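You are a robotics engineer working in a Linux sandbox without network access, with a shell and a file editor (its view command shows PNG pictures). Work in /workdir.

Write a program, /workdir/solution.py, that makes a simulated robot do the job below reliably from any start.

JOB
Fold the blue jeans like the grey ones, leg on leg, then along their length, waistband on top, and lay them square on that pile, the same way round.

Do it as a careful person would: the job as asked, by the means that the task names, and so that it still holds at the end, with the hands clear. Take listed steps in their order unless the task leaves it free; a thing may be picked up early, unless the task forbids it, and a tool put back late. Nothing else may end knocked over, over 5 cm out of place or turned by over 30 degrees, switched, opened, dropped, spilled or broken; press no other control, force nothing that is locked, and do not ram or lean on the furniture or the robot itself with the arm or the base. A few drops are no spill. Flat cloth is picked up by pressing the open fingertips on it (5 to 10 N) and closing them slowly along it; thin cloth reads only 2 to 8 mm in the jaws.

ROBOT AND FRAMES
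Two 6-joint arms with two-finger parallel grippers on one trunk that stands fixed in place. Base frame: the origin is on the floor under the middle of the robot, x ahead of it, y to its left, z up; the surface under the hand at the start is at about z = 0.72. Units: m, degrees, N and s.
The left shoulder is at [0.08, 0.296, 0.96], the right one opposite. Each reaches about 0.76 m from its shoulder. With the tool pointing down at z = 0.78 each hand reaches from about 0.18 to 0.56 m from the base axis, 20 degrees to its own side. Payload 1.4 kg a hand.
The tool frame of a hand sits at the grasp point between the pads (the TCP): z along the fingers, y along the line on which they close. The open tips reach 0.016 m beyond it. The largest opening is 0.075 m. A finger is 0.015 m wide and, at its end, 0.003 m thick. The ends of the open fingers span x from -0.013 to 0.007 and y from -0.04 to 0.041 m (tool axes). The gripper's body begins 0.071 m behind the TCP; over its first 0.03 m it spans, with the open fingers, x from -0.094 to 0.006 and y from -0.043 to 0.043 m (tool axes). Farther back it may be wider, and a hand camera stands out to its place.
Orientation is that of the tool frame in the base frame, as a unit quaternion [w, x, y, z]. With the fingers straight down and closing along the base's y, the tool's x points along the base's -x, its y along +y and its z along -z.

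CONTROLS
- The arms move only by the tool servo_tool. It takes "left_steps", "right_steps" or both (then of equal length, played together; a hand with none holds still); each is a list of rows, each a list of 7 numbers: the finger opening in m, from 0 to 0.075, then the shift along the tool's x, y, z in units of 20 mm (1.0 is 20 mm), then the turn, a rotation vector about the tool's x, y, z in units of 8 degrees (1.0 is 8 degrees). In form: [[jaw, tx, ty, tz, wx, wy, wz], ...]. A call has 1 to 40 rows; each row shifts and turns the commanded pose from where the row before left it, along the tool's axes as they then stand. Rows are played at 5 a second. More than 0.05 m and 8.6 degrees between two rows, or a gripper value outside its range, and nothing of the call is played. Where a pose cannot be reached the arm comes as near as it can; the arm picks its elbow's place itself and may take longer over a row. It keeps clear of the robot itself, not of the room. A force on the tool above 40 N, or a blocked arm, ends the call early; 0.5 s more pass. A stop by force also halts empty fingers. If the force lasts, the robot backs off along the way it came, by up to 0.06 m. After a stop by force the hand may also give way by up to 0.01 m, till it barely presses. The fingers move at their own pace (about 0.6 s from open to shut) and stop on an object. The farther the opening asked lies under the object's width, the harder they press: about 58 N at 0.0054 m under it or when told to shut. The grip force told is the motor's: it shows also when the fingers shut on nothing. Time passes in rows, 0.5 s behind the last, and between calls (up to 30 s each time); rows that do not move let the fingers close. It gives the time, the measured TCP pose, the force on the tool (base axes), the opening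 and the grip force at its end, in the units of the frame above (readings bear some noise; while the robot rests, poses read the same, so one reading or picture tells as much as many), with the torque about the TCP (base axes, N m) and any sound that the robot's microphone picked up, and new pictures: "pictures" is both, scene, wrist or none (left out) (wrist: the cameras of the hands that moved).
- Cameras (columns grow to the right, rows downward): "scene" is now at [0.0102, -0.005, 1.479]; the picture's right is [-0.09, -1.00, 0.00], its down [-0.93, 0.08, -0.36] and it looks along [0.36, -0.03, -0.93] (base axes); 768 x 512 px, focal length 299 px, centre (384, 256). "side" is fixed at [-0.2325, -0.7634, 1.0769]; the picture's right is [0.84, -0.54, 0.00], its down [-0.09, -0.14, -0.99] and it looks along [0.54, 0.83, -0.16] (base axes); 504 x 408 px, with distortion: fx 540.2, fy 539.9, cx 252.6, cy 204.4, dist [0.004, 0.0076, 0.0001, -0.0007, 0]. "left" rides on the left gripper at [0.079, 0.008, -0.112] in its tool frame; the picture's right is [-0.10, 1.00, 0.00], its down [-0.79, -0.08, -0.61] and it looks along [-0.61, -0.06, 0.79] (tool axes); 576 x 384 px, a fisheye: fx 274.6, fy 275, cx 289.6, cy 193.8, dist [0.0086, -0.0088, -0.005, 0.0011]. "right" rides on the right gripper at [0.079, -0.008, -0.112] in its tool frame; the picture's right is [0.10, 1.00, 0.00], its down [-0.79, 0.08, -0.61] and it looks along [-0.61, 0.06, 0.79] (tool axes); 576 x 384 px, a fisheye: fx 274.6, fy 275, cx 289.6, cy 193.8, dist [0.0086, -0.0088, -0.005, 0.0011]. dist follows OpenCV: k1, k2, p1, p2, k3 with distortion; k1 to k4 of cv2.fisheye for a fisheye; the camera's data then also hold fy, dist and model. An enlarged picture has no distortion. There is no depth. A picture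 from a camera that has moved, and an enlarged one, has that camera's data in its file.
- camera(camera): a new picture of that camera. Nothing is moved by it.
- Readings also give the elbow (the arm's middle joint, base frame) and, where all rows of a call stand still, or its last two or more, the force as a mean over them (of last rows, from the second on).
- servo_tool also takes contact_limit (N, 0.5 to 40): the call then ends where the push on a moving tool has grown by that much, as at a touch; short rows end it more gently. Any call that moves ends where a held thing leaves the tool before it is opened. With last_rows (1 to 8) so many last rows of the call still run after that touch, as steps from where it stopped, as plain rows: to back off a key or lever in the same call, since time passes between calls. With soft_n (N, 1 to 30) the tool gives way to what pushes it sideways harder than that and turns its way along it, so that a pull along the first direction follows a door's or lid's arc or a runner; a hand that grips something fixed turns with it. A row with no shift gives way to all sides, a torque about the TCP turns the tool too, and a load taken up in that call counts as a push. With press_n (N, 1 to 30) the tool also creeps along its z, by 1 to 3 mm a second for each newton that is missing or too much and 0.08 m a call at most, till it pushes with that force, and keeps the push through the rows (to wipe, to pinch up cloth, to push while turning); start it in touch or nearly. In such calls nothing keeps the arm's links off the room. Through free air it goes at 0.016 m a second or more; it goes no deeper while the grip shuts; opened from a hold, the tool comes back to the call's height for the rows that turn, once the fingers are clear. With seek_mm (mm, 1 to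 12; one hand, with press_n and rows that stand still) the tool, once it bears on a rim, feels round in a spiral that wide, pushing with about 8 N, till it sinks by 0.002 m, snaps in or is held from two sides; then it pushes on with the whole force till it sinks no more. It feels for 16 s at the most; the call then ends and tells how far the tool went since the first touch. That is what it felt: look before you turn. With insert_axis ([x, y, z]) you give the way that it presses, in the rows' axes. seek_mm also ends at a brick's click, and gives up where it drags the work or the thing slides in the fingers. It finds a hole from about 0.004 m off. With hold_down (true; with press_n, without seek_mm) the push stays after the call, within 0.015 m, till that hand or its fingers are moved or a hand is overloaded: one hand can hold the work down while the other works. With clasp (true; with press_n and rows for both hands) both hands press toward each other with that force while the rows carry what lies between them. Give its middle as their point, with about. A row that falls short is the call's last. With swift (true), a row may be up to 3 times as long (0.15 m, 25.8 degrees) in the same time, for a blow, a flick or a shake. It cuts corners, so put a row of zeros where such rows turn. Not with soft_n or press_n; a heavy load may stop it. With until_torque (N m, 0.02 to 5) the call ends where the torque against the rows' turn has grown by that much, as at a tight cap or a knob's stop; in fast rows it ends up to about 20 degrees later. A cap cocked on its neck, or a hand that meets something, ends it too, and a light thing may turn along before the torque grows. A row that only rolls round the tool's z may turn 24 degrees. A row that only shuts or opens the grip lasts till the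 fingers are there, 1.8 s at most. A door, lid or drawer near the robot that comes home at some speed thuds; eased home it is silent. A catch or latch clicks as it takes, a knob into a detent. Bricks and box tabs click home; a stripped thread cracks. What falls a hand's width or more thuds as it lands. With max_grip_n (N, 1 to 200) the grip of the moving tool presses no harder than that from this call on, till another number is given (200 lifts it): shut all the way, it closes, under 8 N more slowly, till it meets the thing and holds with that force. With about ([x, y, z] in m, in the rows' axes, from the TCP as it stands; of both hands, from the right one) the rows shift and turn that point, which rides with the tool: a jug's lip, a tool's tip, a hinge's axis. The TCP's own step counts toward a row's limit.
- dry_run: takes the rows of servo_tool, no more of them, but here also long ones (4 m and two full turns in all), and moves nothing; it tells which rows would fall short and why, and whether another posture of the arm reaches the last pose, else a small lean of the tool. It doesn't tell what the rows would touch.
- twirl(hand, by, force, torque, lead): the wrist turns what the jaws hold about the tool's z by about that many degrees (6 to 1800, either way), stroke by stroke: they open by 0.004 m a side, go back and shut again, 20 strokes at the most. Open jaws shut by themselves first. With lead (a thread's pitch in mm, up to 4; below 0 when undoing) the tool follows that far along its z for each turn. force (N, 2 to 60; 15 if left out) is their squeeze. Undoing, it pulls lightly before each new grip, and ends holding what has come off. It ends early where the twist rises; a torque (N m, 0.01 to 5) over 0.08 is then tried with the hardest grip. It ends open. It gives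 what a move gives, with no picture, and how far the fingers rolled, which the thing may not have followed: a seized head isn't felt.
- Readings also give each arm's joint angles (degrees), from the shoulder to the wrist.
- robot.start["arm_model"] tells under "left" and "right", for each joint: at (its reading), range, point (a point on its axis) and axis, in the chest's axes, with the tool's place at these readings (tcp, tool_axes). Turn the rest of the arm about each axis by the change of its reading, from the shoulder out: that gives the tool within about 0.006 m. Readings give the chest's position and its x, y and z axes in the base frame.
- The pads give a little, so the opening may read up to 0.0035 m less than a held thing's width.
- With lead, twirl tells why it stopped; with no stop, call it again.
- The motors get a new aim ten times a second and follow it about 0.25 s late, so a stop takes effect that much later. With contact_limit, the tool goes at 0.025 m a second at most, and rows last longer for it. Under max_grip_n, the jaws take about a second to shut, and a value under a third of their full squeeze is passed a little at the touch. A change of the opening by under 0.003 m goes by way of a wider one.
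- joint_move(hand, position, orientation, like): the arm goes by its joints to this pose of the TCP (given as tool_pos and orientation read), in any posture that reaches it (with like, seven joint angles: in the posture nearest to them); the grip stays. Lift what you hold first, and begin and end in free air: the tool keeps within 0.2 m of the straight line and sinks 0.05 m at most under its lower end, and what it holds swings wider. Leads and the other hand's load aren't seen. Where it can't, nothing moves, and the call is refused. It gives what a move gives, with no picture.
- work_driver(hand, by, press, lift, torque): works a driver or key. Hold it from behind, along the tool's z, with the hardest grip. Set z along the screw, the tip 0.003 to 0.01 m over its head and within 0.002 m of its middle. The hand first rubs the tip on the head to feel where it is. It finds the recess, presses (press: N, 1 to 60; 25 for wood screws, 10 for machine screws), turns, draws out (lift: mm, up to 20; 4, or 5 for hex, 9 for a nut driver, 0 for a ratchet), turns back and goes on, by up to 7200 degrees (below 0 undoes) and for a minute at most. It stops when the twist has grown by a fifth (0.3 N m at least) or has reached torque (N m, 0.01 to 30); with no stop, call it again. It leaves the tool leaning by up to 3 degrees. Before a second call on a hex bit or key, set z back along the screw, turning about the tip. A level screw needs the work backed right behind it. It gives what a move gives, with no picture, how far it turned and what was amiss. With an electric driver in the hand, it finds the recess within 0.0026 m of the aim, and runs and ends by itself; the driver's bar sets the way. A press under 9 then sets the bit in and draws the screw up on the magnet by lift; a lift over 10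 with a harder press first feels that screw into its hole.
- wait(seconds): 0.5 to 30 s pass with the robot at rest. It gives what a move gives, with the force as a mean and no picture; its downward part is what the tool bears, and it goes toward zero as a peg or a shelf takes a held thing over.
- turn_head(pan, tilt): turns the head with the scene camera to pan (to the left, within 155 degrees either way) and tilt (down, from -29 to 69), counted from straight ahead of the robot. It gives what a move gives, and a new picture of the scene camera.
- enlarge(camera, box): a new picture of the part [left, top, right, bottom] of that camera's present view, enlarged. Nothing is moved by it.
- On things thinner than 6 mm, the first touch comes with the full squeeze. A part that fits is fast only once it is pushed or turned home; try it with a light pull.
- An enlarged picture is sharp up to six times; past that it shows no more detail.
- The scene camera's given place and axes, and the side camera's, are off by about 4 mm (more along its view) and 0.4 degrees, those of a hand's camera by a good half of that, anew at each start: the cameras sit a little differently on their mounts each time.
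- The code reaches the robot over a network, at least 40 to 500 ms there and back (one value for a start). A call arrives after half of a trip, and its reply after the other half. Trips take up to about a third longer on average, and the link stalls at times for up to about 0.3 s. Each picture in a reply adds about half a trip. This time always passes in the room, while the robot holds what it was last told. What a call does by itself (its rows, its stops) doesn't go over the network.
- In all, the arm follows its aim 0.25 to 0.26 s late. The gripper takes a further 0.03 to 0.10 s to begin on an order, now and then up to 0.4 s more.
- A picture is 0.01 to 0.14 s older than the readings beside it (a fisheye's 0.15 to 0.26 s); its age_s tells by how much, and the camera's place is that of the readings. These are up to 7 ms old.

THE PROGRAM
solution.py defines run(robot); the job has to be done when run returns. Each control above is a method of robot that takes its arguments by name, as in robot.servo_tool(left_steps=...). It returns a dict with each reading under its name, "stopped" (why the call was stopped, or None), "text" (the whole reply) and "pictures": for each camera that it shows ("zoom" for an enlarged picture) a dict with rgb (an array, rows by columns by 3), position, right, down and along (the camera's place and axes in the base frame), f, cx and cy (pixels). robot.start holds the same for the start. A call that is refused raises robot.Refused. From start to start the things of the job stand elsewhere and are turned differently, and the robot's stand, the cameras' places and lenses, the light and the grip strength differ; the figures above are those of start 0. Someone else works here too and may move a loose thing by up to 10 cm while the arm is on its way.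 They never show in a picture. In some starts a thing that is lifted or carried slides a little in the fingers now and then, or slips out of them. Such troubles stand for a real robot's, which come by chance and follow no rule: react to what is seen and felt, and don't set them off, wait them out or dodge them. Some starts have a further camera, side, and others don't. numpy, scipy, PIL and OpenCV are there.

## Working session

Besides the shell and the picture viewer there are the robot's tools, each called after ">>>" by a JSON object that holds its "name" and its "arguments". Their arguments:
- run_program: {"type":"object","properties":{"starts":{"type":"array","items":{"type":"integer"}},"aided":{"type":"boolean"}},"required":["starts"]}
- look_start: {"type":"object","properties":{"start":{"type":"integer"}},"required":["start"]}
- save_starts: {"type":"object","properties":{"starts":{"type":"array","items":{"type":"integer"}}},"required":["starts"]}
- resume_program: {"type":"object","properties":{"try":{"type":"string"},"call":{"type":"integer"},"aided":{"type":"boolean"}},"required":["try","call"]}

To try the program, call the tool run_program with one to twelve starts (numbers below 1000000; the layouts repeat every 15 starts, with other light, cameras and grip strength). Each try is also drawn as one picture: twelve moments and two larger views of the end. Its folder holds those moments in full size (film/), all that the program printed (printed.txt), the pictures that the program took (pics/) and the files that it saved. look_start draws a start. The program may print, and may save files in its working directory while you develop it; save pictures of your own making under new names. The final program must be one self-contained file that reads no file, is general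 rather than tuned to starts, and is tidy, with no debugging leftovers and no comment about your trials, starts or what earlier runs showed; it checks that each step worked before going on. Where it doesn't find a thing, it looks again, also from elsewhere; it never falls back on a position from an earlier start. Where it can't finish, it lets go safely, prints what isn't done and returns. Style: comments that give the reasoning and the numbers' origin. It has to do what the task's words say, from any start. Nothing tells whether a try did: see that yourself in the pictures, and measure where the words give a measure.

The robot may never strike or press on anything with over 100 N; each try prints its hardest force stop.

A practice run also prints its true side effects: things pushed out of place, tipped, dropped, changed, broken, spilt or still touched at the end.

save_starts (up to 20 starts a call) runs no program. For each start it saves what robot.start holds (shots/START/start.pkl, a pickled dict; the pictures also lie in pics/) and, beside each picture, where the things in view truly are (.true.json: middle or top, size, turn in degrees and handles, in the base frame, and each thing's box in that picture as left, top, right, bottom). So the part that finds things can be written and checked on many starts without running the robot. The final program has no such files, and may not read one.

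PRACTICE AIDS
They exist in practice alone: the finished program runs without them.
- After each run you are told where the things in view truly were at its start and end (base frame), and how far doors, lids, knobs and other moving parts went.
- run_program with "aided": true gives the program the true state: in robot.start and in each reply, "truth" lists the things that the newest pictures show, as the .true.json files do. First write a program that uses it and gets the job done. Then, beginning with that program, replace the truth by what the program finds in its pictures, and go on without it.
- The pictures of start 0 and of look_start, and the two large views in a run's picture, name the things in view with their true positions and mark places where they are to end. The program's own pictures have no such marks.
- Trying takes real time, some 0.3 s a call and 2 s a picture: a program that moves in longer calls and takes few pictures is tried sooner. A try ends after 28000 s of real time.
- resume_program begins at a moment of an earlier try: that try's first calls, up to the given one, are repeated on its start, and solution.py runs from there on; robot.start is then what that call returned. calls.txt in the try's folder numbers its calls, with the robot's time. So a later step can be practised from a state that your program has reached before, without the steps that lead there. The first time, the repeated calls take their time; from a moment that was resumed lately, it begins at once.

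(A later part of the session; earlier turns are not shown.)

```bash
cd /workdir/dev; wc -l f1.py f2.py f3.py f4.py; cat ../mf.sh 2>/dev/null || cat mf.sh; cat f1.py
```

```text
  358 f1.py
  298 f2.py
  325 f3.py
  267 f4.py
 1248 total
#!/bin/bash
# mf.sh [clean]
cd /workdir/dev; cat f1.py f2.py f3.py f4.py > final.py
if [ "$1" = clean ]; then grep -v '  #D$' final.py > ../solution.py; else cp final.py ../solution.py; fi; python3 -m py_compile ../solution.py
"""Fold the blue jeans like the grey pairs and lay them square on their pile.

The jeans lie across the table in front of the robot, waist to the left, the pile beyond the hems.
1. Both hands pinch the far outer seam and lay that leg on the near one. An edge that stays turned
   back is stroked out.
2. The right hand folds the hems in and the left hand folds the waist over them. That gives thirds,
   as long as the grey pairs, with the waistband on top.
3. The right hand takes the bundle at the waistband, where one grip holds all its layers, lets it
   hang and drapes it onto the pile, with the waistband over the grey one.
Each step is measured in a picture before the next begins. Units are m, degrees and N, in the base
frame. A pose is a pair: the point between the fingertips, and the tool's axes as a matrix.
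"""
import cv2
import numpy as np
from scipy.spatial.transform import Rotation

HANDS = ("left", "right")
SIDE = {"left": 1, "right": -1}
TABLE = 0.72  # the work surface, as the task gives it
TIP = 0.016  # the fingertips reach this far beyond the TCP
JAW = 0.075  # the largest opening
TRIES = 3


    """A step went wrong in a way that a fresh look and another go may put right."""


class Stuck(Exception):
    """The job can't be finished."""


def log(*a): open('log.txt','a').write(' '.join(str(np.round(x,4)) if isinstance(x,(float,list,np.ndarray)) and np.asarray(x).dtype.kind=='f' else str(x) for x in a)+'\n')  #D
np.set_printoptions(precision=4, suppress=True, linewidth=200)  #D
# ---------------------------------------------------------------------------------------- geometry

def vec(*values):
    return np.array(values, float)


def up(z):
    return vec(0, 0, z)


def level(v):
    return v * vec(1, 1, 0)


def heading(degrees):
    """The level unit vector that points so far left of straight ahead."""
    return vec(np.cos(np.radians(degrees)), np.sin(np.radians(degrees)), 0)


def bearing(v):
    return np.degrees(np.arctan2(v[1], v[0]))


def turned(axes, about, degrees):
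    return Rotation.from_rotvec(about * np.radians(degrees)).as_matrix() @ axes


def downward(yaw):
    """Fingers straight down, turned by yaw; at 0 they close along y and the camera faces ahead."""
    return turned(np.diag([-1.0, 1.0, -1.0]), up(1), yaw)


def leaned(axes, degrees, toward):
    """The axes with the fingertips swung toward a heading."""
    return turned(axes, heading(toward - 90), degrees)


def yaw_and_lean(axes, near):
    """Split axes into the yaw that lies within half a turn of near, and a lean (rotation vector)."""
    about = np.cross(up(-1), axes[:, 2])
    size = np.linalg.norm(about)
    lean = about * np.arctan2(size, -axes[2, 2]) / max(size, 1e-9)
    yaw = bearing(-(Rotation.from_rotvec(-lean).as_matrix() @ axes)[:, 0])
    return near + (yaw - near + 180) % 360 - 180, lean


def turn_between(a, b):
    return Rotation.from_matrix(b @ a.T).as_rotvec()


def blend(a, b, share):
    return Rotation.from_rotvec(turn_between(a, b) * share).as_matrix() @ a


# ---------------------------------------------------------------------------------------- the arms

class Arm:
    """Kinematics from the robot's own arm model."""

    JOINTS = [0, 1, 3, 4, 5, 6]  # the third of the seven readings is no joint: it is always 0
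    ELBOW = 42  # the least bend of the elbow; a straighter arm can't correct along its length

    def __init__(self, start, hand):
        model = start["arm_model"][hand]
        chest, frame = np.array(start["chest position"]), np.array(start["chest axes"])
        self.rest = np.array(model["at"])[self.JOINTS]
        self.low, self.high = np.array(model["range"], float)[self.JOINTS].T
        self.points = np.array(model["point"])[self.JOINTS] @ frame + chest
        self.hinges = np.array(model["axis"])[self.JOINTS] @ frame
        self.hinges /= np.linalg.norm(self.hinges, axis=1)[:, None]
        self.tcp = np.array(model["tcp"]) @ frame + chest
        self.axes = Rotation.from_matrix((np.array(model["tool_axes"]) @ frame).T).as_matrix()
        self.foot = level(self.points[0])  # under the upright first joint
        self.sense = self.hinges[0, 2]  # +1 where that joint counts to the left

    def azimuth(self, point):
        return bearing(point - self.foot)

    def forward(self, q):
        """The fingertips' place, the tool's axes, and the 6 x 6 Jacobian at the fingertips."""
        turns = Rotation.from_rotvec(self.hinges * np.radians(q - self.rest)[:, None]).as_matrix()
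        frame, shift, points, hinges = np.eye(3), np.zeros(3), [], []
        for turn, point, hinge in zip(turns, self.points, self.hinges):
            points.append(frame @ point + shift)
            hinges.append(frame @ hinge)
            shift = shift + frame @ (point - turn @ point)
            frame = frame @ turn
        axes = frame @ self.axes
        tip = frame @ self.tcp + shift + TIP * axes[:, 2]
        return tip, axes, np.hstack([np.cross(hinges, tip - np.array(points)), hinges]).T

    def inverse(self, tip, axes, q=None, elbow=ELBOW):
        """Joint angles for a pose, and the degrees by which the tool's axes fall short of it.

        Without q the search begins elbow up and leaves the wrist's roll free, so that the caller
        sees how far past its range it would have to go.
        """
        low, high = self.low + 4, self.high - 4  # room for the lead that Hand adds
        low[2] = elbow
        if q is None:
            azimuth = self.azimuth(tip)
            roll = azimuth - yaw_and_lean(axes, azimuth)[0]
            q = vec(azimuth * self.sense, 30, 90, 50, 90, roll * self.sense)
            low[5], high[5] = -270, 270
        q = np.clip(q, low, high)
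        weight = vec(1, 1, 1, 0.03, 0.03, 0.03)  # the place comes first: a radian counts as 3 cm
        for _ in range(60):
            place, now, jacobian = self.forward(q)
            error = np.r_[tip - place, turn_between(now, axes)]
            free = np.ones(6, bool)
            for _ in range(4):  # damped least squares, leaving out the joints at their stops
                rows = weight[:, None] * jacobian * free
                step = np.linalg.solve(rows.T @ rows + 1e-5 * np.eye(6), rows.T @ (weight * error))
                stopped = ((q <= low) & (step < 0)) | ((q >= high) & (step > 0))
                if not stopped.any():
                    break
                free &= ~stopped
            size = np.degrees(np.abs(step).max())
            if size < 0.01:
                break
            q = np.clip(q + np.degrees(step) * min(1, 15 / size), low, high)
        return q, np.degrees(np.linalg.norm(error[3:]))

    def reach(self, tip, axes, toward=None, most=44, elbow=55):
        """The axes leaned no more than the arm needs to get there, and the degrees still missing."""
        if abs(tip[1]) < 0.5 and tip[2] < 0.85:
            # The gripper's body has to stay clear of the robot's platform at the table's near
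            # edge: close to it, lean the body away, a degree for 2 mm. The body is deeper than wide.
            clear = 0.28 if abs(axes[1, 1]) > 0.8 else 0.255
            axes = leaned(axes, np.clip((tip[0] - clear) / 0.002, -25, 0), 0)
        for lean in range(0, most + 1, 2):
            tried = leaned(axes, lean, self.azimuth(tip) if toward is None else toward)
            q, short = self.inverse(tip, tried, elbow=elbow)
            if short < 1:
                break
        over = q[5] - np.clip(q[5], self.low[5] + 4, self.high[5] - 4)
        return turned(tried, tried[:, 2], -over * self.sense), abs(over) + 90 * (short >= 1)

    def pose(self, tip, axes, *args, **kwargs):
        return tip, self.reach(tip, axes, *args, **kwargs)[0]


class Hand:
    """Turns poses into rows for servo_tool, allowing for the soft joints."""

    # Each joint is a spring with friction. It stops short of its command by friction over
    # stiffness (degrees), and a push needs a further lead of torque over stiffness (N m / rad).
    FRICTION = vec(0.35, 1.35, 1.0, 1.2, 0.6, 1.0)
    STIFFNESS = vec(80, 80, 80, 20, 10, 10)

    def __init__(self, start, name):
        self.name, self.arm = name, Arm(start, name)
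        self.jaw = min(start[name + "_gripper_width"], JAW)
        self.restart(start)

    def read(self, reply):
        w, x, y, z = reply[self.name + "_orientation"]
        axes = Rotation.from_quat([x, y, z, w]).as_matrix()
        return np.array(reply[self.name + "_tool_pos"]) + TIP * axes[:, 2], axes

    def restart(self, reply):
        """At the start and after a stop, the robot counts rows from the measured pose."""
        self.aim = self.sent = self.read(reply)
        self.q = np.array(reply[self.name + "_joint angles"])[Arm.JOINTS]
        self.trail = np.zeros(6)

    def command(self, pose, push):
        """What to command so that the fingertips come to this pose and push down with this force."""
        q = self.arm.inverse(*pose, self.q)[0]
        self.trail = np.clip(self.trail + (q - self.q) / 0.3, -1, 1)  # friction turns with the joint
        self.q, self.aim = q, pose
        torque = -push * self.arm.forward(q)[2][2]
        lead = self.FRICTION * self.trail + np.degrees(torque / self.STIFFNESS)
        return self.arm.forward(np.clip(q + lead, self.arm.low + 1, self.arm.high - 1))[:2]

    def offset(self, pose):
        """From the last command to this one: the TCP's shift and the turn, in the tool's axes."""
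        (tip, axes), (last_tip, last) = pose, self.sent
        shift = tip - TIP * axes[:, 2] - (last_tip - TIP * last[:, 2])
        return shift @ last, np.degrees(turn_between(last, axes) @ last)

    def rows(self, pose, count):
        (tip, axes), rows = self.sent, []
        for share in np.arange(1, count + 1) / count:
            between = tip + (pose[0] - tip) * share, blend(axes, pose[1], share)
            shift, turn = self.offset(between)
            rows.append([float(self.jaw), *(shift / 0.02).tolist(), *(turn / 8).tolist()])
            self.sent = between
        return rows


class Rig:
    """Both arms and the head."""

    def __init__(self, robot):
        self.robot, self.reply = robot, robot.start
        self.hand = {h: Hand(robot.start, h) for h in HANDS}
        self.arm = {h: self.hand[h].arm for h in HANDS}
        self.parked, self.gaze = set(), None

    def tip(self, h):
        return self.hand[h].read(self.reply)[0]

    def width(self, h):
        return self.reply[h + "_gripper_width"]

    def holds(self, h):
        return self.hand[h].jaw == 0 and self.width(h) > 0.001  # half of the thinnest cloth

    def play(self, paths, jaws=None, pushes=None, pictures=None):
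        """Play a pose, and if given an opening and a push, per row and hand. True if not stopped."""
        rows = {h: [] for h in paths}
        for k, poses in enumerate(zip(*paths.values())):
            goals, count = {}, 1
            for h, pose in zip(paths, poses):
                hand = self.hand[h]
                hand.jaw = jaws[h][k] if jaws else hand.jaw
                goals[h] = hand.command(pose, pushes[h][k] if pushes else 0)
                shift, turn = map(np.linalg.norm, hand.offset(goals[h]))
                count = max(count, int(np.ceil(max(shift / 0.047, turn / 8.3))))  # a row's limits
            for h, goal in goals.items():
                rows[h] += self.hand[h].rows(goal, count)
        options = {"pictures": pictures} if pictures else {}
        for i in range(0, len(rows[h]), 40):
            steps = {h + "_steps": rows[h][i:i + 40] for h in rows}
            self.reply = self.robot.servo_tool(**steps, **options)
            short = [h for h in rows if self.reply["stopped"] or h + " hand out of reach" in self.reply["text"]]
            if short: log('   TEXT', str([l for l in self.reply['text'].split('\n') if 'stopped' in l or 'out of reach' in l])[:230])  #D
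            for h in short:
                self.hand[h].restart(self.reply)
            if short:
                return False
        return True

    def go(self, ways, step=0.035, rest=0, pictures=None):
        """Move hands together through their lists of poses, by step or 6.5 degrees a row at most.

        Yaw is counted from the arm's own azimuth, so the wrist never goes round by its stop.
        """
        marks, paths = {}, {h: [] for h in ways}
        for h, way in ways.items():
            poses = [self.hand[h].aim] + way
            marks[h] = np.array([np.r_[(tip, *yaw_and_lean(axes, self.arm[h].azimuth(tip)))] for tip, axes in poses])
        for k in range(len(way)):
            changes = {h: marks[h][k + 1] - marks[h][k] for h in ways}
            count = max(max(np.linalg.norm(c[:3]) / step, np.linalg.norm([c[3], *np.degrees(c[4:])]) / 6.5)
                        for c in changes.values())
            count = max(1, int(np.ceil(count - 1e-6)))
            for h in ways:
                for i in range(1, count + 1):
                    mark = marks[h][k] + changes[h] * i / count
                    paths[h].append((mark[:3], Rotation.from_rotvec(mark[4:]).as_matrix() @ downward(mark[3])))
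        return self.play({h: path + path[-1:] * rest for h, path in paths.items()}, pictures=pictures)

    def carry(self, ways, **options):
        """Go with cloth in the hands. After a stop, go on only if they all still hold it."""
        for _ in range(TRIES):
            arrived = self.go(ways, **options)
            if not all(map(self.holds, ways)):
                raise Again("the cloth slipped out of the fingers")
            if arrived:
                return
            h = next(iter(ways))
            passed = np.argmin([np.linalg.norm(tip - self.tip(h)) for tip, _ in ways[h]])
            ways = {h: way[min(passed + 1, len(way) - 1):] for h, way in ways.items()}
        raise Again("the arm was stopped on its way")

    def open(self, hands):
        """Open in two stages, so that the fingers don't flick the cloth."""
        self.play({h: [self.hand[h].aim] * 2 for h in hands}, {h: [0.02, 0.04] for h in hands})

    def let_go(self, hands=HANDS):
        """Lower what the hands hold to just over the pile's height, open them and lift them clear."""
        def at_height(h, limit, z):
            tip, axes = self.hand[h].aim
            return [self.arm[h].pose(level(tip) + up(limit(tip[2], z)), axes)]

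        hands = [h for h in hands if h not in self.parked]
        if any(map(self.holds, hands)):
            self.go({h: at_height(h, min, TABLE + 0.075) for h in hands if self.holds(h)}, step=0.02)
        if hands:
            self.open(hands)
            self.go({h: at_height(h, max, TABLE + 0.14) for h in hands}, step=0.02)

    @staticmethod
    def gate(h):
        """A pose high over the table's side, by which a hand leaves the work and comes back."""
        return vec(0.33, 0.45 * SIDE[h], 0.95), downward(30 * SIDE[h])

    def park(self, hands=HANDS):
        """Swing arms out beside the shoulders, where they hide neither the jeans nor the pile."""
        ways = {h: [self.gate(h), (vec(0.10, 0.58 * SIDE[h], 0.97), downward(75 * SIDE[h]))]
                for h in hands if h not in self.parked}
        for _ in range(TRIES):
            if not ways or self.go(ways):
                self.parked |= set(hands)
                return
            for h in ways:  # held up by the robot's own body: first straight away from it and up
                tip, axes = self.hand[h].aim
                self.go({h: [(tip + vec(0.05, 0, 0.04), axes)]})
        raise Stuck("the arms can't get out of the camera's way")

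    def unpark(self, hands):
        ways = {h: [self.gate(h)] for h in hands if h in self.parked}
        self.parked -= set(hands)
        if ways:
            self.go(ways)

    def picture(self, gaze=None):
        if gaze in (None, self.gaze):
            return self.robot.camera(camera="scene")["pictures"]["scene"]
        self.gaze = gaze
        self.robot.turn_head(pan=gaze[0], tilt=gaze[1])
        return self.picture()  # the turn's own picture may be older than the head's last motion

    def enlarge(self, view):
        """The jeans and 5 cm around them, sharp enough to show their stitches."""
        low, high = GRID[view.blue].min(0) - 0.05, GRID[view.blue].max(0) + 0.05
        corners = project(view.picture, [(x, y, TABLE + 0.02) for x in (low[0], high[0]) for y in (low[1], high[1])])
        size = np.array(view.picture["rgb"].shape[1::-1]) - 1
        box = np.r_[np.maximum(corners.min(0), 0), np.minimum(corners.max(0), size)]
        return self.robot.enlarge(camera="scene", box=box.astype(int).tolist())["pictures"]["zoom"]
```

```bash
cd /workdir/dev; cat f2.py
```

```text
# ------------------------------------------------------------------------------------------ seeing

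# Pictures are resampled on a level map of everything within the arms' reach.
CELL = 0.002
GRID = np.stack(np.meshgrid(np.arange(0.1, 0.9, CELL), np.arange(-1.0, 0.8, CELL), [0.0], indexing="ij"), -1)[:, :, 0]

# Colours are told by their tint, log(blue / red), which shading doesn't change. A colour cast adds
# the same to all tints, so they are counted from the wood's: grey cloth lies 0.74 above it, blue
# denim 1.0. The wood itself lies near -0.7, under any cast well below WOODY.
WOODY = -0.3
NOT_WOOD = 0.4
BLUE = 0.87

# Pan and tilt: first the view that holds both the jeans and the pile, then views to either side.
GAZES = ((-5, 60), (-25, 55), (20, 55), (-45, 45), (0, 42))


def project(picture, points):
    rays = np.asarray(points, float) - picture["position"]
    x, y, z = (rays @ np.asarray(picture[axis]) for axis in ("right", "down", "along"))
    if picture.get("model") == "fisheye":
        radius = np.hypot(x, y) + 1e-12
        angle = np.arctan2(radius, z)
        scale = angle * np.polyval([*picture["dist"][::-1], 1], angle ** 2) / radius
    else:
        scale = 1 / np.maximum(z, 1e-6)
    return np.stack([picture["cx"] + picture["f"] * x * scale,
                     picture["cy"] + picture.get("fy", picture["f"]) * y * scale], -1)


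def tint_at(picture, points, weights=(-1, 0, 1)):
    """The tint (or another mix of log colours) at a 2-D array of points; NaN outside the picture."""
    logs = np.log(cv2.GaussianBlur(picture["rgb"].astype(np.float32), (0, 0), 0.7) + 3)  # 3: grain
    pixels = project(picture, points).astype(np.float32) - 0.5
    return cv2.remap(logs @ np.float32(weights), pixels[..., 0], pixels[..., 1], cv2.INTER_LINEAR,
                     borderValue=float("nan"))


def median(values):
    return np.median(values) if values.size else np.nan


def morphed(mask, how, radius):
    disc = cv2.getStructuringElement(cv2.MORPH_ELLIPSE, (2 * round(radius / CELL) + 1,) * 2)
    return cv2.morphologyEx(mask.astype(np.uint8), how, disc) > 0


def grown(mask, radius):
    return morphed(mask, cv2.MORPH_DILATE, radius)


def patches(mask, radius):
    """The mask's connected parts, largest first, without what is thinner than twice the radius."""
    count, labels = cv2.connectedComponents(morphed(mask, cv2.MORPH_OPEN, radius).astype(np.uint8), connectivity=4)
    return (labels == i + 1 for i in np.argsort(-np.bincount(labels.ravel(), minlength=count)[1:]))


def largest(mask, radius):
    return next(patches(mask, radius), np.zeros_like(mask))


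def area_of(mask):
    return mask.sum() * CELL ** 2


class View:
    """A scene picture mapped at the height z, and the blue jeans in it."""

    def __init__(self, picture, z=TABLE + 0.008):
        self.picture = picture
        self.tint = tint_at(picture, GRID + up(z))
        self.wood = median(self.tint[self.tint < WOODY - 0.15])
        core = largest(self.tint > self.wood + BLUE, 0.006)
        self.denim = median(self.tint[core])
        # A blurred edge lies where the tint is halfway between those of its two sides.
        self.blue = largest(grown(core, 0.008) & (self.tint > (self.wood + self.denim) / 2), 0.002)

    def jeans(self):
        """This view if it holds the whole of the jeans, which even folded cover over 0.02 m2."""
        cut_off = np.isnan(self.tint[grown(self.blue, 0.01)]).any()
        return self if area_of(self.blue) > 0.02 and not cut_off else None


def search(rig, finder, what):
    """What finder makes of a view; if that is nothing, the head looks from its other angles."""
    for gaze in GAZES:
        found = finder(View(rig.picture(gaze)))
        if found:
            return found
    raise Stuck(what + " can't be found")


def look(rig, hands=HANDS):
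    rig.park(hands)
    return search(rig, View.jeans, "the blue jeans")


class Outline:
    """The jeans' outline in their own axes: s along them, from the waist; t across, away from the robot."""

    def __init__(self, mask, head):
        if not mask.any():
            raise Again("the jeans are hidden")
        self.mask, self.head, self.area = mask, head, area_of(mask)
        self.S, self.T = heading(head), heading(head + 90)
        self.s, self.t = GRID[mask] @ self.S, GRID[mask] @ self.T
        self.start, self.end = np.percentile(self.s, [0.15, 99.85])  # without stray cells
        self.length = self.end - self.start

    def at(self, s, t, z=0.0):
        return s * self.S + t * self.T + up(TABLE + z)

    def across(self, s, half=0.005):
        """The near and the far edge at s."""
        away = np.abs(self.s - s)
        return np.percentile(self.t[away < away.min() + half], [0.5, 99.5])

    def along(self, t):
        """The two ends at t."""
        away = np.abs(self.t - t)
        return np.percentile(self.s[away < away.min() + 0.008], [0.2, 99.8])

    def edges(self, first, last):
        """Places s between two shares of the length, and the near and the far edge at each."""
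        places = self.start + self.length * np.linspace(first, last, 18)
        return (places, *np.transpose([self.across(s) for s in places]))

    def aligned(self, first, last, far_share=0.0):
        """The outline with s along that part of its near edge; with far_share 0.5, along its middle."""
        outline = self
        for _ in range(2):
            places, near, far = outline.edges(first, last)
            slope = np.polyfit(places, near + far_share * (far - near), 1)[0]
            outline = Outline(self.mask, outline.head + np.degrees(slope))
        return outline


def spread_outline(mask):
    """Jeans that lie spread out are symmetric about their long axis; s runs to the robot's right."""
    longest = np.linalg.eigh(np.cov(GRID[mask][:, :2].T))[1][:, 1]
    return Outline(mask, bearing(-longest * np.sign(longest[1]))).aligned(0.04, 0.96, 0.5)


def legs_outline(mask, head):
    """Below the hips, which take up the first third, the outer seam is straight."""
    return Outline(mask, head).aligned(0.45, 0.95)


def edge_error(picture, point, way):
    """By how much the cloth's edge lies beyond a point, going the way out; 5 cm either way at most."""
    steps, sideways = np.arange(-0.05, 0.05, 0.0005), np.linspace(-0.006, 0.006, 9)
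    tint = tint_at(picture, point + steps[:, None, None] * way + sideways[:, None] * np.cross(up(1), way))
    wood = np.mean(tint < WOODY, axis=1) > 0.5
    return steps[np.argmin(np.cumsum(wood) - np.cumsum(~wood))]  # the cut that sorts the fewest wrongly


def stitching(picture, origin, along, across, depth):
    """For each mm of depth from origin, going across: how plainly a stitched line runs along there.

    The thread is orange, so its tint lies below that of the denim within 15 mm. A line has to run
    over most of 7 cm, at a slant of up to 20 degrees; it counts as seen from STITCHED up.
    """
    run, steps = np.arange(-0.035, 0.035, 0.001), np.arange(-0.02, depth + 0.02, 0.001)
    tint = np.nan_to_num(tint_at(picture, origin + run[:, None, None] * along + steps[:, None] * across), nan=-1)
    ground = cv2.medianBlur(np.clip((tint + 1) * 100, 0, 255).astype(np.uint8), 15) / 100 - 1
    thread = np.clip(ground - tint, 0, 0.2) * (ground > 0.05)
    lines = [np.median([np.roll(row, -round(1000 * d * slant)) for row, d in zip(thread, run)], axis=0)
             for slant in np.arange(-0.35, 0.36, 0.025)]
    return np.max(lines, axis=0)[20:-20]


STITCHED = 0.033  # about half of what a line shows in an enlarged picture; plain denim shows none


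def outer_seam(picture, jeans, s, depth):
    """A point on the near edge at s from the waist, and how far inside it the top leg's seam lies."""
    run = np.linspace(-0.035, 0.025, 7)
    slope, near = np.polyfit(run, [jeans.across(jeans.start + s + d)[0] for d in run], 1)
    edge = jeans.at(jeans.start + s, near, 0.012)
    lines = stitching(picture, edge, jeans.S + slope * jeans.T, jeans.T, depth)
    log('  seam %.2f: %d mm, %d' % (s, lines.argmax(), 1000 * lines.max()))  #D
    return edge, 0.001 * lines.argmax() * (lines.max() > STITCHED)


def turned_corner(picture, jeans):
    """The same for a corner of the waist that is turned back: its band's lines slant by about 35 degrees.

    They are sought from 7 cm inside, past the outer seams, and the band's edge lies 2 cm behind them.
    """
    for s in (0.06, 0.045):
        near, far = jeans.across(jeans.start + s)
        origin = jeans.at(jeans.start + s, near + 0.07, 0.012)
        lines = stitching(picture, origin, heading(jeans.head + 35), jeans.T, max(far - near - 0.07, 0.01))
        log('  corner %.3f: %d mm, %d' % (s, 70 + lines.argmax(), 1000 * lines.max()))  #D
        if lines.max() > 1.4 * STITCHED:  # the fly's seam, at a slant to the search, reaches STITCHED
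            behind = min(near + 0.09 + 0.001 * lines.argmax(), far - 0.025)  # with room for a finger
            near = jeans.across(jeans.start + 0.07)[0]
            return jeans.at(jeans.start + 0.07, near), behind - near
    return None, 0.0


def waistband_seen(picture, end, head):
    """Whether a waistband lies on top at this end of a bundle: three stitched lines, 14 mm apart."""
    scores = []
    for side in (-0.03, 0, 0.03):
        origin = end + heading(head + 90) * side + heading(head) * 0.02
        lines = stitching(picture, origin, heading(head + 90), -heading(head), 0.13)
        loose = cv2.dilate(lines[None], np.ones((1, 7)))[0]  # creases and slopes change the spacing
        scores.append(np.min([loose[:-28], lines[14:-14], loose[28:]], axis=0).max())
    log('  band', np.array(scores))  #D
    return max(scores) > STITCHED / 2  # the weakest of the three lines counts


class Pile:
    """The grey pile: its top's middle, its length, and the heading toward its waistband."""

    HEIGHT = 0.054  # two pairs in thirds, of twelve layers each

    def __init__(self, picture, mask, tint):
        # The mask holds the pile's sides too. A cell of the top has its foot within the mask as well.
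        camera = np.asarray(picture["position"])
        feet = camera + (GRID - camera) * (TABLE + self.HEIGHT - camera[2]) / (TABLE - camera[2])
        cells = ((feet - GRID[0, 0]) / CELL).astype(np.float32)
        top = mask & (cv2.remap(mask.astype(np.uint8), cells[..., 1], cells[..., 0], cv2.INTER_NEAREST) > 0)
        self.mask, self.points, self.tint = mask, GRID[top], np.median(tint[top])
        centre, sides, angle = cv2.minAreaRect(self.points[:, :2].astype(np.float32))
        self.centre = vec(*centre, 0)
        self.length = max(sides) + 0.022  # the two rounded ends, which that test cuts off
        head = (angle + 90 * (sides[0] < sides[1]) + 90) % 180 - 90
        # The waistband's orange stitching makes its end, the last 4 cm, the less blue one.
        along, across = (GRID - self.centre) @ heading(head), (GRID - self.centre) @ heading(head + 90)
        bands = [(np.abs(sign * along - max(sides) / 2 + 0.022) < 0.016) & (np.abs(across) < 0.04) for sign in (1, -1)]
        ahead, behind = (np.percentile(tint[band], 25) for band in bands)
        self.head = head if ahead < behind else head - 180
        log('pile', self.centre, self.head, self.length, [ahead, behind])  #D

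    @classmethod
    def find(cls, view):
        """A grey patch of about a quarter of the jeans' area, with wood along most of its rim."""
        points = GRID + up(TABLE + cls.HEIGHT)
        tint, green = tint_at(view.picture, points), tint_at(view.picture, points, (-1, 2, -1))
        wood = tint < view.wood + NOT_WOOD - 0.1
        grey = (tint > view.wood + NOT_WOOD) & (green < median(green[wood]) + 0.12)  # not the green desk
        best, best_share = None, 0.5
        for mask in patches(grey, 0.008):
            if area_of(mask) < 0.025:
                break
            rim = grown(mask, 0.014) & ~grown(mask, 0.004)
            fits = area_of(mask) < 0.09 and np.median(tint[mask]) < view.wood + BLUE
            if fits and wood[rim].mean() > best_share and not np.isnan(tint[rim]).any():
                best, best_share = mask, wood[rim].mean()
        return None if best is None else cls(view.picture, best, tint)

    def follow(self, picture):
        """Whether the pile has been moved, which shows as wood where it stood; if so, follow it.

        The arm and its load hide much of the pile, so its old outline is fitted to the wood alone:
        as little as possible inside it, as much as possible along its rim.
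        """
        view = View(picture, TABLE + self.HEIGHT)
        wood = view.tint < view.wood + NOT_WOOD - 0.1
        bared = wood[~grown(~self.mask, 0.008)].mean()
        log('  bared', bared)  #D
        if bared < 0.005:
            return False
        half, sway = round(0.22 / CELL), round(0.12 / CELL)  # it may have gone 10 cm either way
        row, column = (self.centre - GRID[0, 0])[:2] / CELL
        pattern = np.float32(grown(self.mask, 0.014)) - 4 * np.float32(self.mask)
        pattern = cv2.getRectSubPix(pattern, (2 * half + 1,) * 2, (column, row))
        around = cv2.getRectSubPix(np.float32(wood), (2 * (half + sway) + 1,) * 2, (column, row))
        fits = []
        for turn in range(-30, 31, 2):
            matrix = cv2.getRotationMatrix2D((half, half), turn, 1)
            scores = cv2.matchTemplate(around, cv2.warpAffine(pattern, matrix, pattern.shape), cv2.TM_CCORR)
            fits.append((scores.max(), turn, *np.unravel_index(scores.argmax(), scores.shape)))
        _, turn, i, j = max(fits)
        matrix = cv2.getRotationMatrix2D((column, row), turn, 1) + [[0, 0, j - sway], [0, 0, i - sway]]
        self.mask = cv2.warpAffine(np.uint8(self.mask), matrix, self.mask.shape[::-1]) > 0
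        self.centre, self.head = self.centre + vec(i - sway, j - sway, 0) * CELL, self.head + turn
        log('  MOVED', self.centre, self.head)  #D
        return True

    def misfit(self, picture, length, width):
        """How far the middle of a bundle of this size lies off the pile's, and by what it is turned.

        Only its left edge and its near end are measured: the arm may hide the rest.
        """
        view = View(picture, TABLE + self.HEIGHT + 0.014)  # half the bundle's height
        blue = largest(view.blue & (view.tint > (self.tint + view.denim) / 2), 0.004)
        if area_of(blue) < length * width / 5:
            raise Again("the jeans are not to be seen on the pile")
        bundle = Outline(blue, self.head)
        run = np.linspace(0.035, 0.16, 11)  # past the rounded corner and short of the hand
        slope, left = np.polyfit(run - length / 2, [bundle.across(bundle.start + d, 0.003)[1] for d in run], 1)
        near = bundle.along(left - slope * length / 2 - 0.02)[0] + slope * (width / 2 - 0.02)
        return level(bundle.at(near + length / 2, left - width / 2)) - self.centre, np.degrees(np.arctan(slope))
```

```bash
cd /workdir/dev; cat f3.py
```

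```text
# ---------------------------------------------------------------------------------------- gripping

class Grip:
    """One hand's plan to pick up cloth at an edge.

    The inner fingertip is set down at hold, the outer one an opening further along the way out.
    edges lists (point, way out, tolerance) for the cloth's edges that the hand is set by.
    axes(tip, rolled) gives the tool's axes at a place, with rolled applied to them.
    Unrolled, both fingers close along the cloth and pinch up a pleat. Rolled, it is a scoop: the
    outer finger slides over the table, under all layers, while the inner one comes down on them.
    A good grip's width lies between least and most; moves shift the place after each bad one.
    """

    def __init__(self, hold, way, opening, axes, edges, least, moves, most=JAW, roll=0, force=5, squeeze=5, bulge=0):
        self.hold, self.way, self.opening, self.axes, self.edges = hold, way, opening, axes, edges
        self.least, self.most, self.moves, self.roll, self.bulge = least, most, moves, roll, bulge
        self.force, self.squeeze = force, squeeze  # pushes on the cloth, before and while closing
        self.shift = np.zeros(3)  # what the hand's camera has added to the planned place
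        self.offset = np.zeros(3)  # where the arm's readings put a point, less the scene camera's place
        self.trim, self.misses = 0.0, 0
        self.set, self.held = None, None  # the axes it was set down with; its pose once shut

    def centre(self, shut=0.0):
        """The planned point between the fingertips when they have closed by this share."""
        half = self.opening / 2 * (1 - shut if self.roll else 1)
        return self.hold + half * (self.way * np.cos(np.radians(self.roll)) + up(np.sin(np.radians(self.roll))))

    def rolled(self, axes, degrees):
        return turned(axes, np.cross(up(1), self.way), degrees)

    def correct(self, reply, h, tip, axes, first):
        """Correct the roll by the torque; return the shift that the hand's picture asks for, or None."""
        drift = tip - self.centre()
        # A leaning finger touches with its heel, 7 mm from its middle, and the edge beside it bulges.
        touch = drift if self.roll else drift + 0.007 * axes[:, 0] + up(self.bulge)
        errors = [edge_error(reply["pictures"][h], point + touch, way) for point, way, _ in self.edges]
        log('  settle', h[0], errors, 'F', reply[h + '_force'], 'trim %.1f' % self.trim)  #D
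        if self.misses and not self.roll:
            errors[0] = min(errors[0], 0)  # a missed pleat has pushed the edge out; don't follow it
        fix = sum(error * way for error, (_, way, _) in zip(errors, self.edges))
        self.offset = level(drift + fix)
        # A finger on the table reads 2 to 4 mm under the planned height. If it reads above it, the
        # hand is truly lower than it reads and bears too hard to slide: come down again less far.
        high = (drift - self.shift)[2] if self.roll else 0
        fix = fix + up(min(high + 0.003, 0.006) * (high > 0))
        # The wrist is up to 6 degrees off its reading. A pleat needs both fingers to bear alike (no
        # torque), a scoop the outer one (0.1 N m). One finger alone gives about 0.2 N m.
        torque = np.dot(reply[h + "_ft_torque"], np.cross(self.way, up(1)))
        trim = 12 * (max(0, 0.1 - torque) if self.roll else -torque)
        self.trim = np.clip(self.trim + trim, -7, 7)
        self.set = self.rolled(self.set, trim / 2)
        placed = all(abs(error) < tolerance for error, (_, _, tolerance) in zip(errors, self.edges))
        log('     high %.4f' % high)  #D
        return None if placed and not (first and (abs(trim) > 1.5 or high > 0)) else fix

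    def after_miss(self, width):
        """Try a little elsewhere, and harder if too little was caught; ask less from the third miss on."""
        move = self.moves[self.misses]
        self.misses += 1
        self.hold = self.hold + move
        self.edges = [(point + move - way * (move @ way), way, tolerance) for point, way, tolerance in self.edges]
        if width < self.least:
            self.force = min(self.force + 1, 6.5)  # friction adds up to 3 N: within the task's 10 N
            self.squeeze = self.squeeze if self.roll else self.force
        if self.misses >= 3:
            self.least, self.most = max(0.002, 0.7 * self.least), self.most + 0.001


def set_down(rig, grips):
    """Press the open fingers on the cloth, and move them till the hands' cameras show them in place.

    Camera and fingers are rigid together, so this takes out the errors of the arm's readings and of
    the scene camera, and follows cloth that has been moved a little since it was seen.
    """
    for attempt in range(4):
        places = {h: grip.centre() + grip.shift for h, grip in grips.items()}
        for h, grip in grips.items():
            grip.set = grip.axes(places[h], lambda axes: grip.rolled(axes, grip.roll + grip.trim))
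            rig.hand[h].jaw = grip.opening
        rig.go({h: [(places[h] + up(0.04), grips[h].set)] for h in grips}, step=0.014 if attempt else 0.035)
        heights, shares = (0.025, 0.014, 0.006, 0, 0, 0, 0), vec(0, 0, 0, 0, 0.6, 1, 1)
        paths = {h: [(places[h] + up(z), grips[h].set) for z in heights] for h in grips}
        if not rig.play(paths, pushes={h: shares * grips[h].force for h in grips}, pictures="wrist"):
            if attempt == 3:
                raise Again("the fingers can't be set down")
            for grip in grips.values():
                grip.shift += up(0.003)
            continue
        fixes = {h: grip.correct(rig.reply, h, *rig.hand[h].read(rig.reply), not attempt) for h, grip in grips.items()}
        grips = {h: grip for h, grip in grips.items() if fixes[h] is not None}
        if not grips or attempt == 3:
            return
        for h, grip in grips.items():  # most of the way, since the edge gives a little under the finger
            grip.shift += 0.8 * fixes[h] * min(1, 0.03 / (np.linalg.norm(fixes[h]) + 1e-6))
            if np.linalg.norm(grip.shift) > 0.055:  # more than arm and camera can be off together
                raise Again("the cloth is not where it was seen")


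def shut_and_lift(rig, grips):
    """Close at 3 cm a second and lift by 2 cm. A 0.3 mm tremble keeps the joints from sticking."""
    count = int(np.ceil(max(grip.opening for grip in grips.values()) / 0.006))
    shares = np.r_[np.arange(1, count + 1) / count, 1, 1]
    paths = {h: [(grip.centre(share) + grip.shift + up(0.0003 * (k % 2)), grip.set) for k, share in enumerate(shares)]
             for h, grip in grips.items()}
    rig.play(paths, {h: grip.opening * (1 - shares) for h, grip in grips.items()},
             {h: [grip.squeeze] * len(shares) for h, grip in grips.items()})
    for h, grip in grips.items():
        grip.held = paths[h][-1][0]
    rig.go({h: [(grip.held + up(0.02), grip.set)] for h, grip in grips.items()}, step=0.008, rest=1)


def pick_up(rig, grips):
    """Take the cloth with each hand. The opening tells how many layers it has: about 1 mm each."""
    rig.unpark(grips)
    while True:
        set_down(rig, grips)
        shut_and_lift(rig, grips)
        log('  w', list(grips), [rig.width(h) for h in grips], 't', rig.reply['time'])  #D
        grips = {h: grip for h, grip in grips.items() if not grip.least <= rig.width(h) <= grip.most}
        if not grips:
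            return
        log('  MISS', list(grips))  #D
        for h, grip in grips.items():
            if grip.misses == len(grip.moves):
                raise Again("the fingers get no good grip on the cloth")
            grip.after_miss(rig.width(h))
        rig.open(grips)


def end_scoop(rig, h, jeans, t, sign, depth, opening, moves, flip=None, **options):
    """A scoop at t under the jeans' start (sign -1) or end (+1), that far in; moves as (deeper, along t)."""
    way, yaw = sign * jeans.S, jeans.head + 90
    edge = jeans.at(jeans.along(t)[int(sign > 0)], t, 0.003)

    def axes(tip, rolled):  # a lean along the edge keeps the fingers square to it
        return rig.arm[h].reach(tip, rolled(downward(yaw + (flip or 0))), yaw if flip is None else None)[0]

    return Grip(edge - depth * way, way, opening, axes, [(edge, way, 0.005)],
                moves=[side * jeans.T - deeper * way for deeper, side in moves], force=4, **options)


def release(rig, poses, ahead, opening, nudge):
    """Open, go on ahead by nudge, which rolls out the edge that the grip had turned back, and rise."""
    count = max(1, int(np.ceil(nudge / 0.012)))
    steps = [(0.0005, 0), (0.001, 0), (0.0015, 0)]  # all but still while the fingers part
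    steps += [(nudge * share, 0.003 * share) for share in np.arange(1, count + 1) / count]
    steps += [(nudge + 0.004, z) for z in (0.015, 0.04, 0.07)]
    jaws = [opening / 2] + [opening] * (len(steps) - 2) + [max(opening, 0.05)]
    rig.play({h: [(tip + ahead * on + up(z), axes) for on, z in steps] for h, (tip, axes) in poses.items()},
             {h: jaws for h in poses})


def attempt(step, rig, *args, hands=HANDS):
    """Do a step. If it goes wrong, let go; the look that follows decides what is left to do."""
    try:
        step(rig, *args)
        return True
    except Again as reason:
        print("Looking again:", reason)
        log('AGAIN', step.__name__, reason)  #D
        rig.let_go(hands)
        return False


# -------------------------------------------------------------------------------- step 1: leg on leg

def seam_pleat(rig, h, jeans):
    """A pleat on the far outer seam: the left hand's just below the waistband, the right's at the hem."""
    sign = -SIDE[h]  # along s, toward this hand's end
    t = jeans.across(jeans.start + 0.02 if h == "left" else jeans.end - 0.025)[1] - 0.025
    end = jeans.along(t)[int(sign > 0)]
    yaw = jeans.head + 90
    if h == "left":  # 8 cm from the end both fingers are off the stiff waistband; the seam flares here
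        s = end + 0.08
        yaw += np.degrees(np.arctan2(jeans.across(s + 0.02)[1] - jeans.across(s - 0.02)[1], 0.04))
        edge = jeans.at(s, jeans.across(s)[1], 0.003)
    else:  # 3.6 cm from the end the outer finger is 1 cm inside the hem
        s = end - 0.036
        edge = jeans.at(s, jeans.across(s - 0.01)[1], 0.003)
    out, way, opening = heading(yaw), heading(yaw - 90 * sign), 0.05

    def axes(tip, rolled):  # leaning out, for the far seam lies beyond an upright hand's reach
        return rolled(rig.arm[h].reach(tip, leaned(downward(yaw), 20, yaw), yaw, 24)[0])

    # One finger's width inside the seam, a pleat takes the leg's front and back, over 2.8 mm. Less
    # is its front alone, or the seam slipping off: then go further in and away from the end.
    moves = [-a * out - b * way for a, b in ((0.003, 0.006), (0.003, 0.006), (-0.004, -0.008), (0.006, 0.006))]
    edges = [(edge, out, 0.004), (jeans.at(end, t, 0.003), sign * jeans.S, 0.008)]
    return Grip(edge - 0.016 * out - way * opening / 2, way, opening, axes, edges, 0.0028, moves,
                bulge=0.006 if h == "left" else 0.003)


def fold_legs(rig, jeans):
    """Take the far leg's outer seam and carry it over the jeans' middle line onto the near one."""
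    middle = np.median(np.mean(jeans.edges(0.04, 0.96)[1:], axis=0))
    grips = {h: seam_pleat(rig, h, jeans) for h in HANDS}
    # Where each hand holds: along s, less the half of its pleat that the seam between them loses,
    # and from the middle line, to 1 cm inside the seam.
    place = {h: grip.edges[0][0] @ jeans.S + SIDE[h] * grip.opening / 2 for h, grip in grips.items()}
    span = {h: grip.edges[0][0] @ jeans.T - middle - 0.01 for h, grip in grips.items()}
    pick_up(rig, grips)

    def spot(h, t, z, outward=0.0):
        return jeans.at(place[h] - SIDE[h] * outward, middle + t, z) + grips[h].offset

    # Pinching may have dragged the jeans away from the robot: the near edge tells by how much.
    now = Outline(View(rig.picture()).blue, jeans.head)
    dragged = {h: np.clip(np.median([now.across(s)[0] - jeans.across(s)[0] for s in jeans.start + vec(*places)]), -0.03, 0.05)
               for h, places in (("left", (0.07, 0.1, 0.13)), ("right", (0.5, 0.56, 0.62)))}
    log('  off', grips['left'].offset, grips['right'].offset, 'drift', dragged['left'], dragged['right'])  #D
    # The seam lands ahead of the fingers by what they hold and by the cloth that rises to them, and
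    # it is drawn taut only afterwards. x = 0.232 is as near as the fingers get to the platform.
    draw = 0.018
    land = {h: min(span[h] - ahead - dragged[h], spot(h, 0, 0)[0] - draw - 0.232)
            for h, ahead in (("left", 0.05), ("right", 0.038))}

    def axes(h, tip, share):
        """On the way, each hand turns 45 degrees and leans inward, which twists the seam over with it.

        Till the platform is near it also leans further out, so that the seam hangs ahead of it.
        """
        start = grips[h].set
        lean = np.degrees(np.arcsin(start[0, 2]))
        final = leaned(downward(jeans.head + 90 - 45 * SIDE[h]), 20, -90 * SIDE[h])
        between = blend(leaned(start, -lean, 0), final, min(1, 1.3 * share))
        room = np.clip((tip[0] - 0.27) / 0.0025, 0, 45)
        return rig.arm[h].reach(tip, leaned(between, min(room, lean + 30 * share), 0), 0)[0]

    # The waist is one piece with the near half, so the left hand keeps to a slightly slack circle
    # about the middle line. The leg is free below the crotch: the right hand goes lower and 4 cm
    # inward, which keeps the leg from being pulled off the table between the two hands.
    ways = {"left": [(spot("left", span["left"] - 0.02, 0.045, 0.01), grips["left"].set)],
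            "right": [(spot("right", span["right"] - 0.022, 0.06, -0.04), grips["right"].set)]}
    arc = ((45, 0.61, 0.098), (70, 0.31, 0.115), (92, 0, 0.106), (110, -0.35, 0.089), (130, -0.65, 0.064), (152, -0.9, 0.038))
    for share, (angle, part, z) in zip(np.arange(1, 7) / 6, arc):
        radius = (span["left"] - 0.012) * (1 - share) + land["left"] * share
        tips = {"left": spot("left", radius * np.cos(np.radians(angle)), 0.003 + 0.95 * radius * np.sin(np.radians(angle)), 0.005),
                "right": spot("right", part * (span if part > 0 else land)["right"], z, -0.04)}
        for h in HANDS:
            ways[h].append((tips[h], axes(h, tips[h], share)))
    final = {h: axes(h, spot(h, -land[h] - draw, 0.01), 1) for h in HANDS}
    for h, outward in (("left", 0.005), ("right", -0.04)):
        ways[h].append((spot(h, -land[h], 0.02, outward), final[h]))
    try:
        rig.carry({h: way[:2] for h, way in ways.items()}, step=0.025, rest=1)
        rig.carry({h: way[2:] for h, way in ways.items()}, step=0.025, rest=1)
    except Again:
        # Short of the top of the arc a dropped end falls back, so lay the other one back beside it.
        back = {h: [pose for pose in way[::-1] if (pose[0] - rig.tip(h)) @ jeans.T > 0] + [(grips[h].held + up(0.005), grips[h].set)]
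                for h, way in ways.items() if rig.holds(h) and rig.tip(h) @ jeans.T > middle - 0.04}
        for h, way in back.items():
            rig.go({h: way}, step=0.025)
        if back or not any(map(rig.holds, HANDS)):
            raise
    # Low over the near leg: stretch the seam between the hands, draw the leg taut, and set it down.
    for t, z, outward in ((0, 0.02, 0.013), (draw, 0.02, 0.013), (draw, 0.012, 0)):
        poses = {h: (spot(h, -land[h] - t, z, outward), final[h]) for h in HANDS}
        rig.go({h: [poses[h]] for h in HANDS}, step=0.008, rest=int(outward > 0))
    release(rig, poses, -jeans.T, 0.04, 0)


def turned_back_edges(picture, jeans):
    """For each hand: where the top leg's edge lies turned back, and how far inside its seam is there.

    The seam is sought at the hip, the thigh and the calf, to 2 cm short of the other seams there.
    Up to 6 cm it has merely landed short. At the thigh the inseam may pass for it, so the hip decides.
    """
    hip, thigh, calf = (outer_seam(picture, jeans, s, depth) for s, depth in ((0.16, 0.125), (0.27, 0.14), (0.53, 0.11)))
    corner = turned_corner(picture, jeans)
    found = {"left": corner if corner[1] else thigh if min(thigh[1], hip[1]) > 0.06 else hip, "right": calf}
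    return {h: (edge, inside) for h, (edge, inside) in found.items() if inside > 0.06}


def stroke_out(rig, edges, way):
    """Set nearly shut fingers just behind a turned-back edge and open them toward it.

    Rolled by 12 degrees, one finger pins the leg with 3 N while the other sweeps up and turns the
    edge over. An edge wider than the opening is pushed on from there, with the pin lifted.
    """
    roll, count, paths, jaws = 12, 6, {}, {}
    slant = way * np.cos(np.radians(roll)) + up(np.sin(np.radians(roll)))
    for h, (edge, inside) in edges.items():
        stroke = inside + 0.014  # from a finger's width behind the seam
        start = level(edge - way * stroke) + up(TABLE + 0.005)
        axes = leaned(downward(bearing(-way) - 90 * SIDE[h]), roll, bearing(way))
        axes = rig.arm[h].reach(start + way * 0.03, axes, -90 * SIDE[h])[0]
        widest, further = min(JAW, stroke + 0.005), max(0, stroke - JAW - 0.012)
        jaws[h] = [0.005] * 4 + list(np.linspace(0.005, widest, count + 1)) + [widest] * 5
        heights = [0.025, 0.012, 0.004] + [0] * (count + 3) + [0.006, 0.008, 0.025, 0.045]
        shares = [0] * (count + 6) + [0.3, 0.8, 1, 1]
        paths[h] = [(start + slant * jaw / 2 + way * further * share + up(z), axes)
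                    for jaw, z, share in zip(jaws[h], heights, shares)]
        rig.hand[h].jaw = 0.005
    rig.unpark(edges)
    rig.go({h: [(path[0][0] + up(0.02), path[0][1])] for h, path in paths.items()})
    rig.play(paths, jaws, {h: [0, 0, 0, 1.5] + [3] * (count + 2) + [0] * 4 for h in edges})


def leg_on_leg(rig):
    """Returns the outline of the jeans with one leg on the other."""
    spread = jeans = spread_outline(look(rig).blue)
    waist, hems = (np.ptp(spread.across(s)) for s in (spread.start + 0.03, spread.end - 0.03))
    if waist > hems:  # spread legs stand wider than the waist
        raise Stuck("the jeans don't lie with their waist to the left")
    for _ in range(TRIES):
        attempt(fold_legs, rig, jeans)
        view = look(rig)
        if area_of(view.blue) < 0.85 * spread.area:
            break
        jeans = spread_outline(view.blue)
    jeans = legs_outline(view.blue, spread.head)
    log('strip', jeans.length, jeans.area, jeans.head, [np.ptp(jeans.across(jeans.start+s)) for s in (0.03,0.1,0.2,0.3,0.45,0.68)])  #D
    if jeans.area > 0.65 * spread.area or jeans.length < 0.9 * spread.length:  # half, and the gap's cloth
        raise Stuck("the legs don't lie on each other")
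    for _ in range(TRIES):  # what three strokes leave ends up inside the bundle
        edges = turned_back_edges(rig.enlarge(view), jeans)
        if not edges:
            break
        stroke_out(rig, edges, -jeans.T)
        view = look(rig)
        jeans = legs_outline(view.blue, jeans.head)
        log('strip', jeans.length, jeans.area, jeans.head, [np.ptp(jeans.across(jeans.start+s)) for s in (0.03,0.1,0.2,0.3,0.45,0.68)])  #D
    return jeans
```

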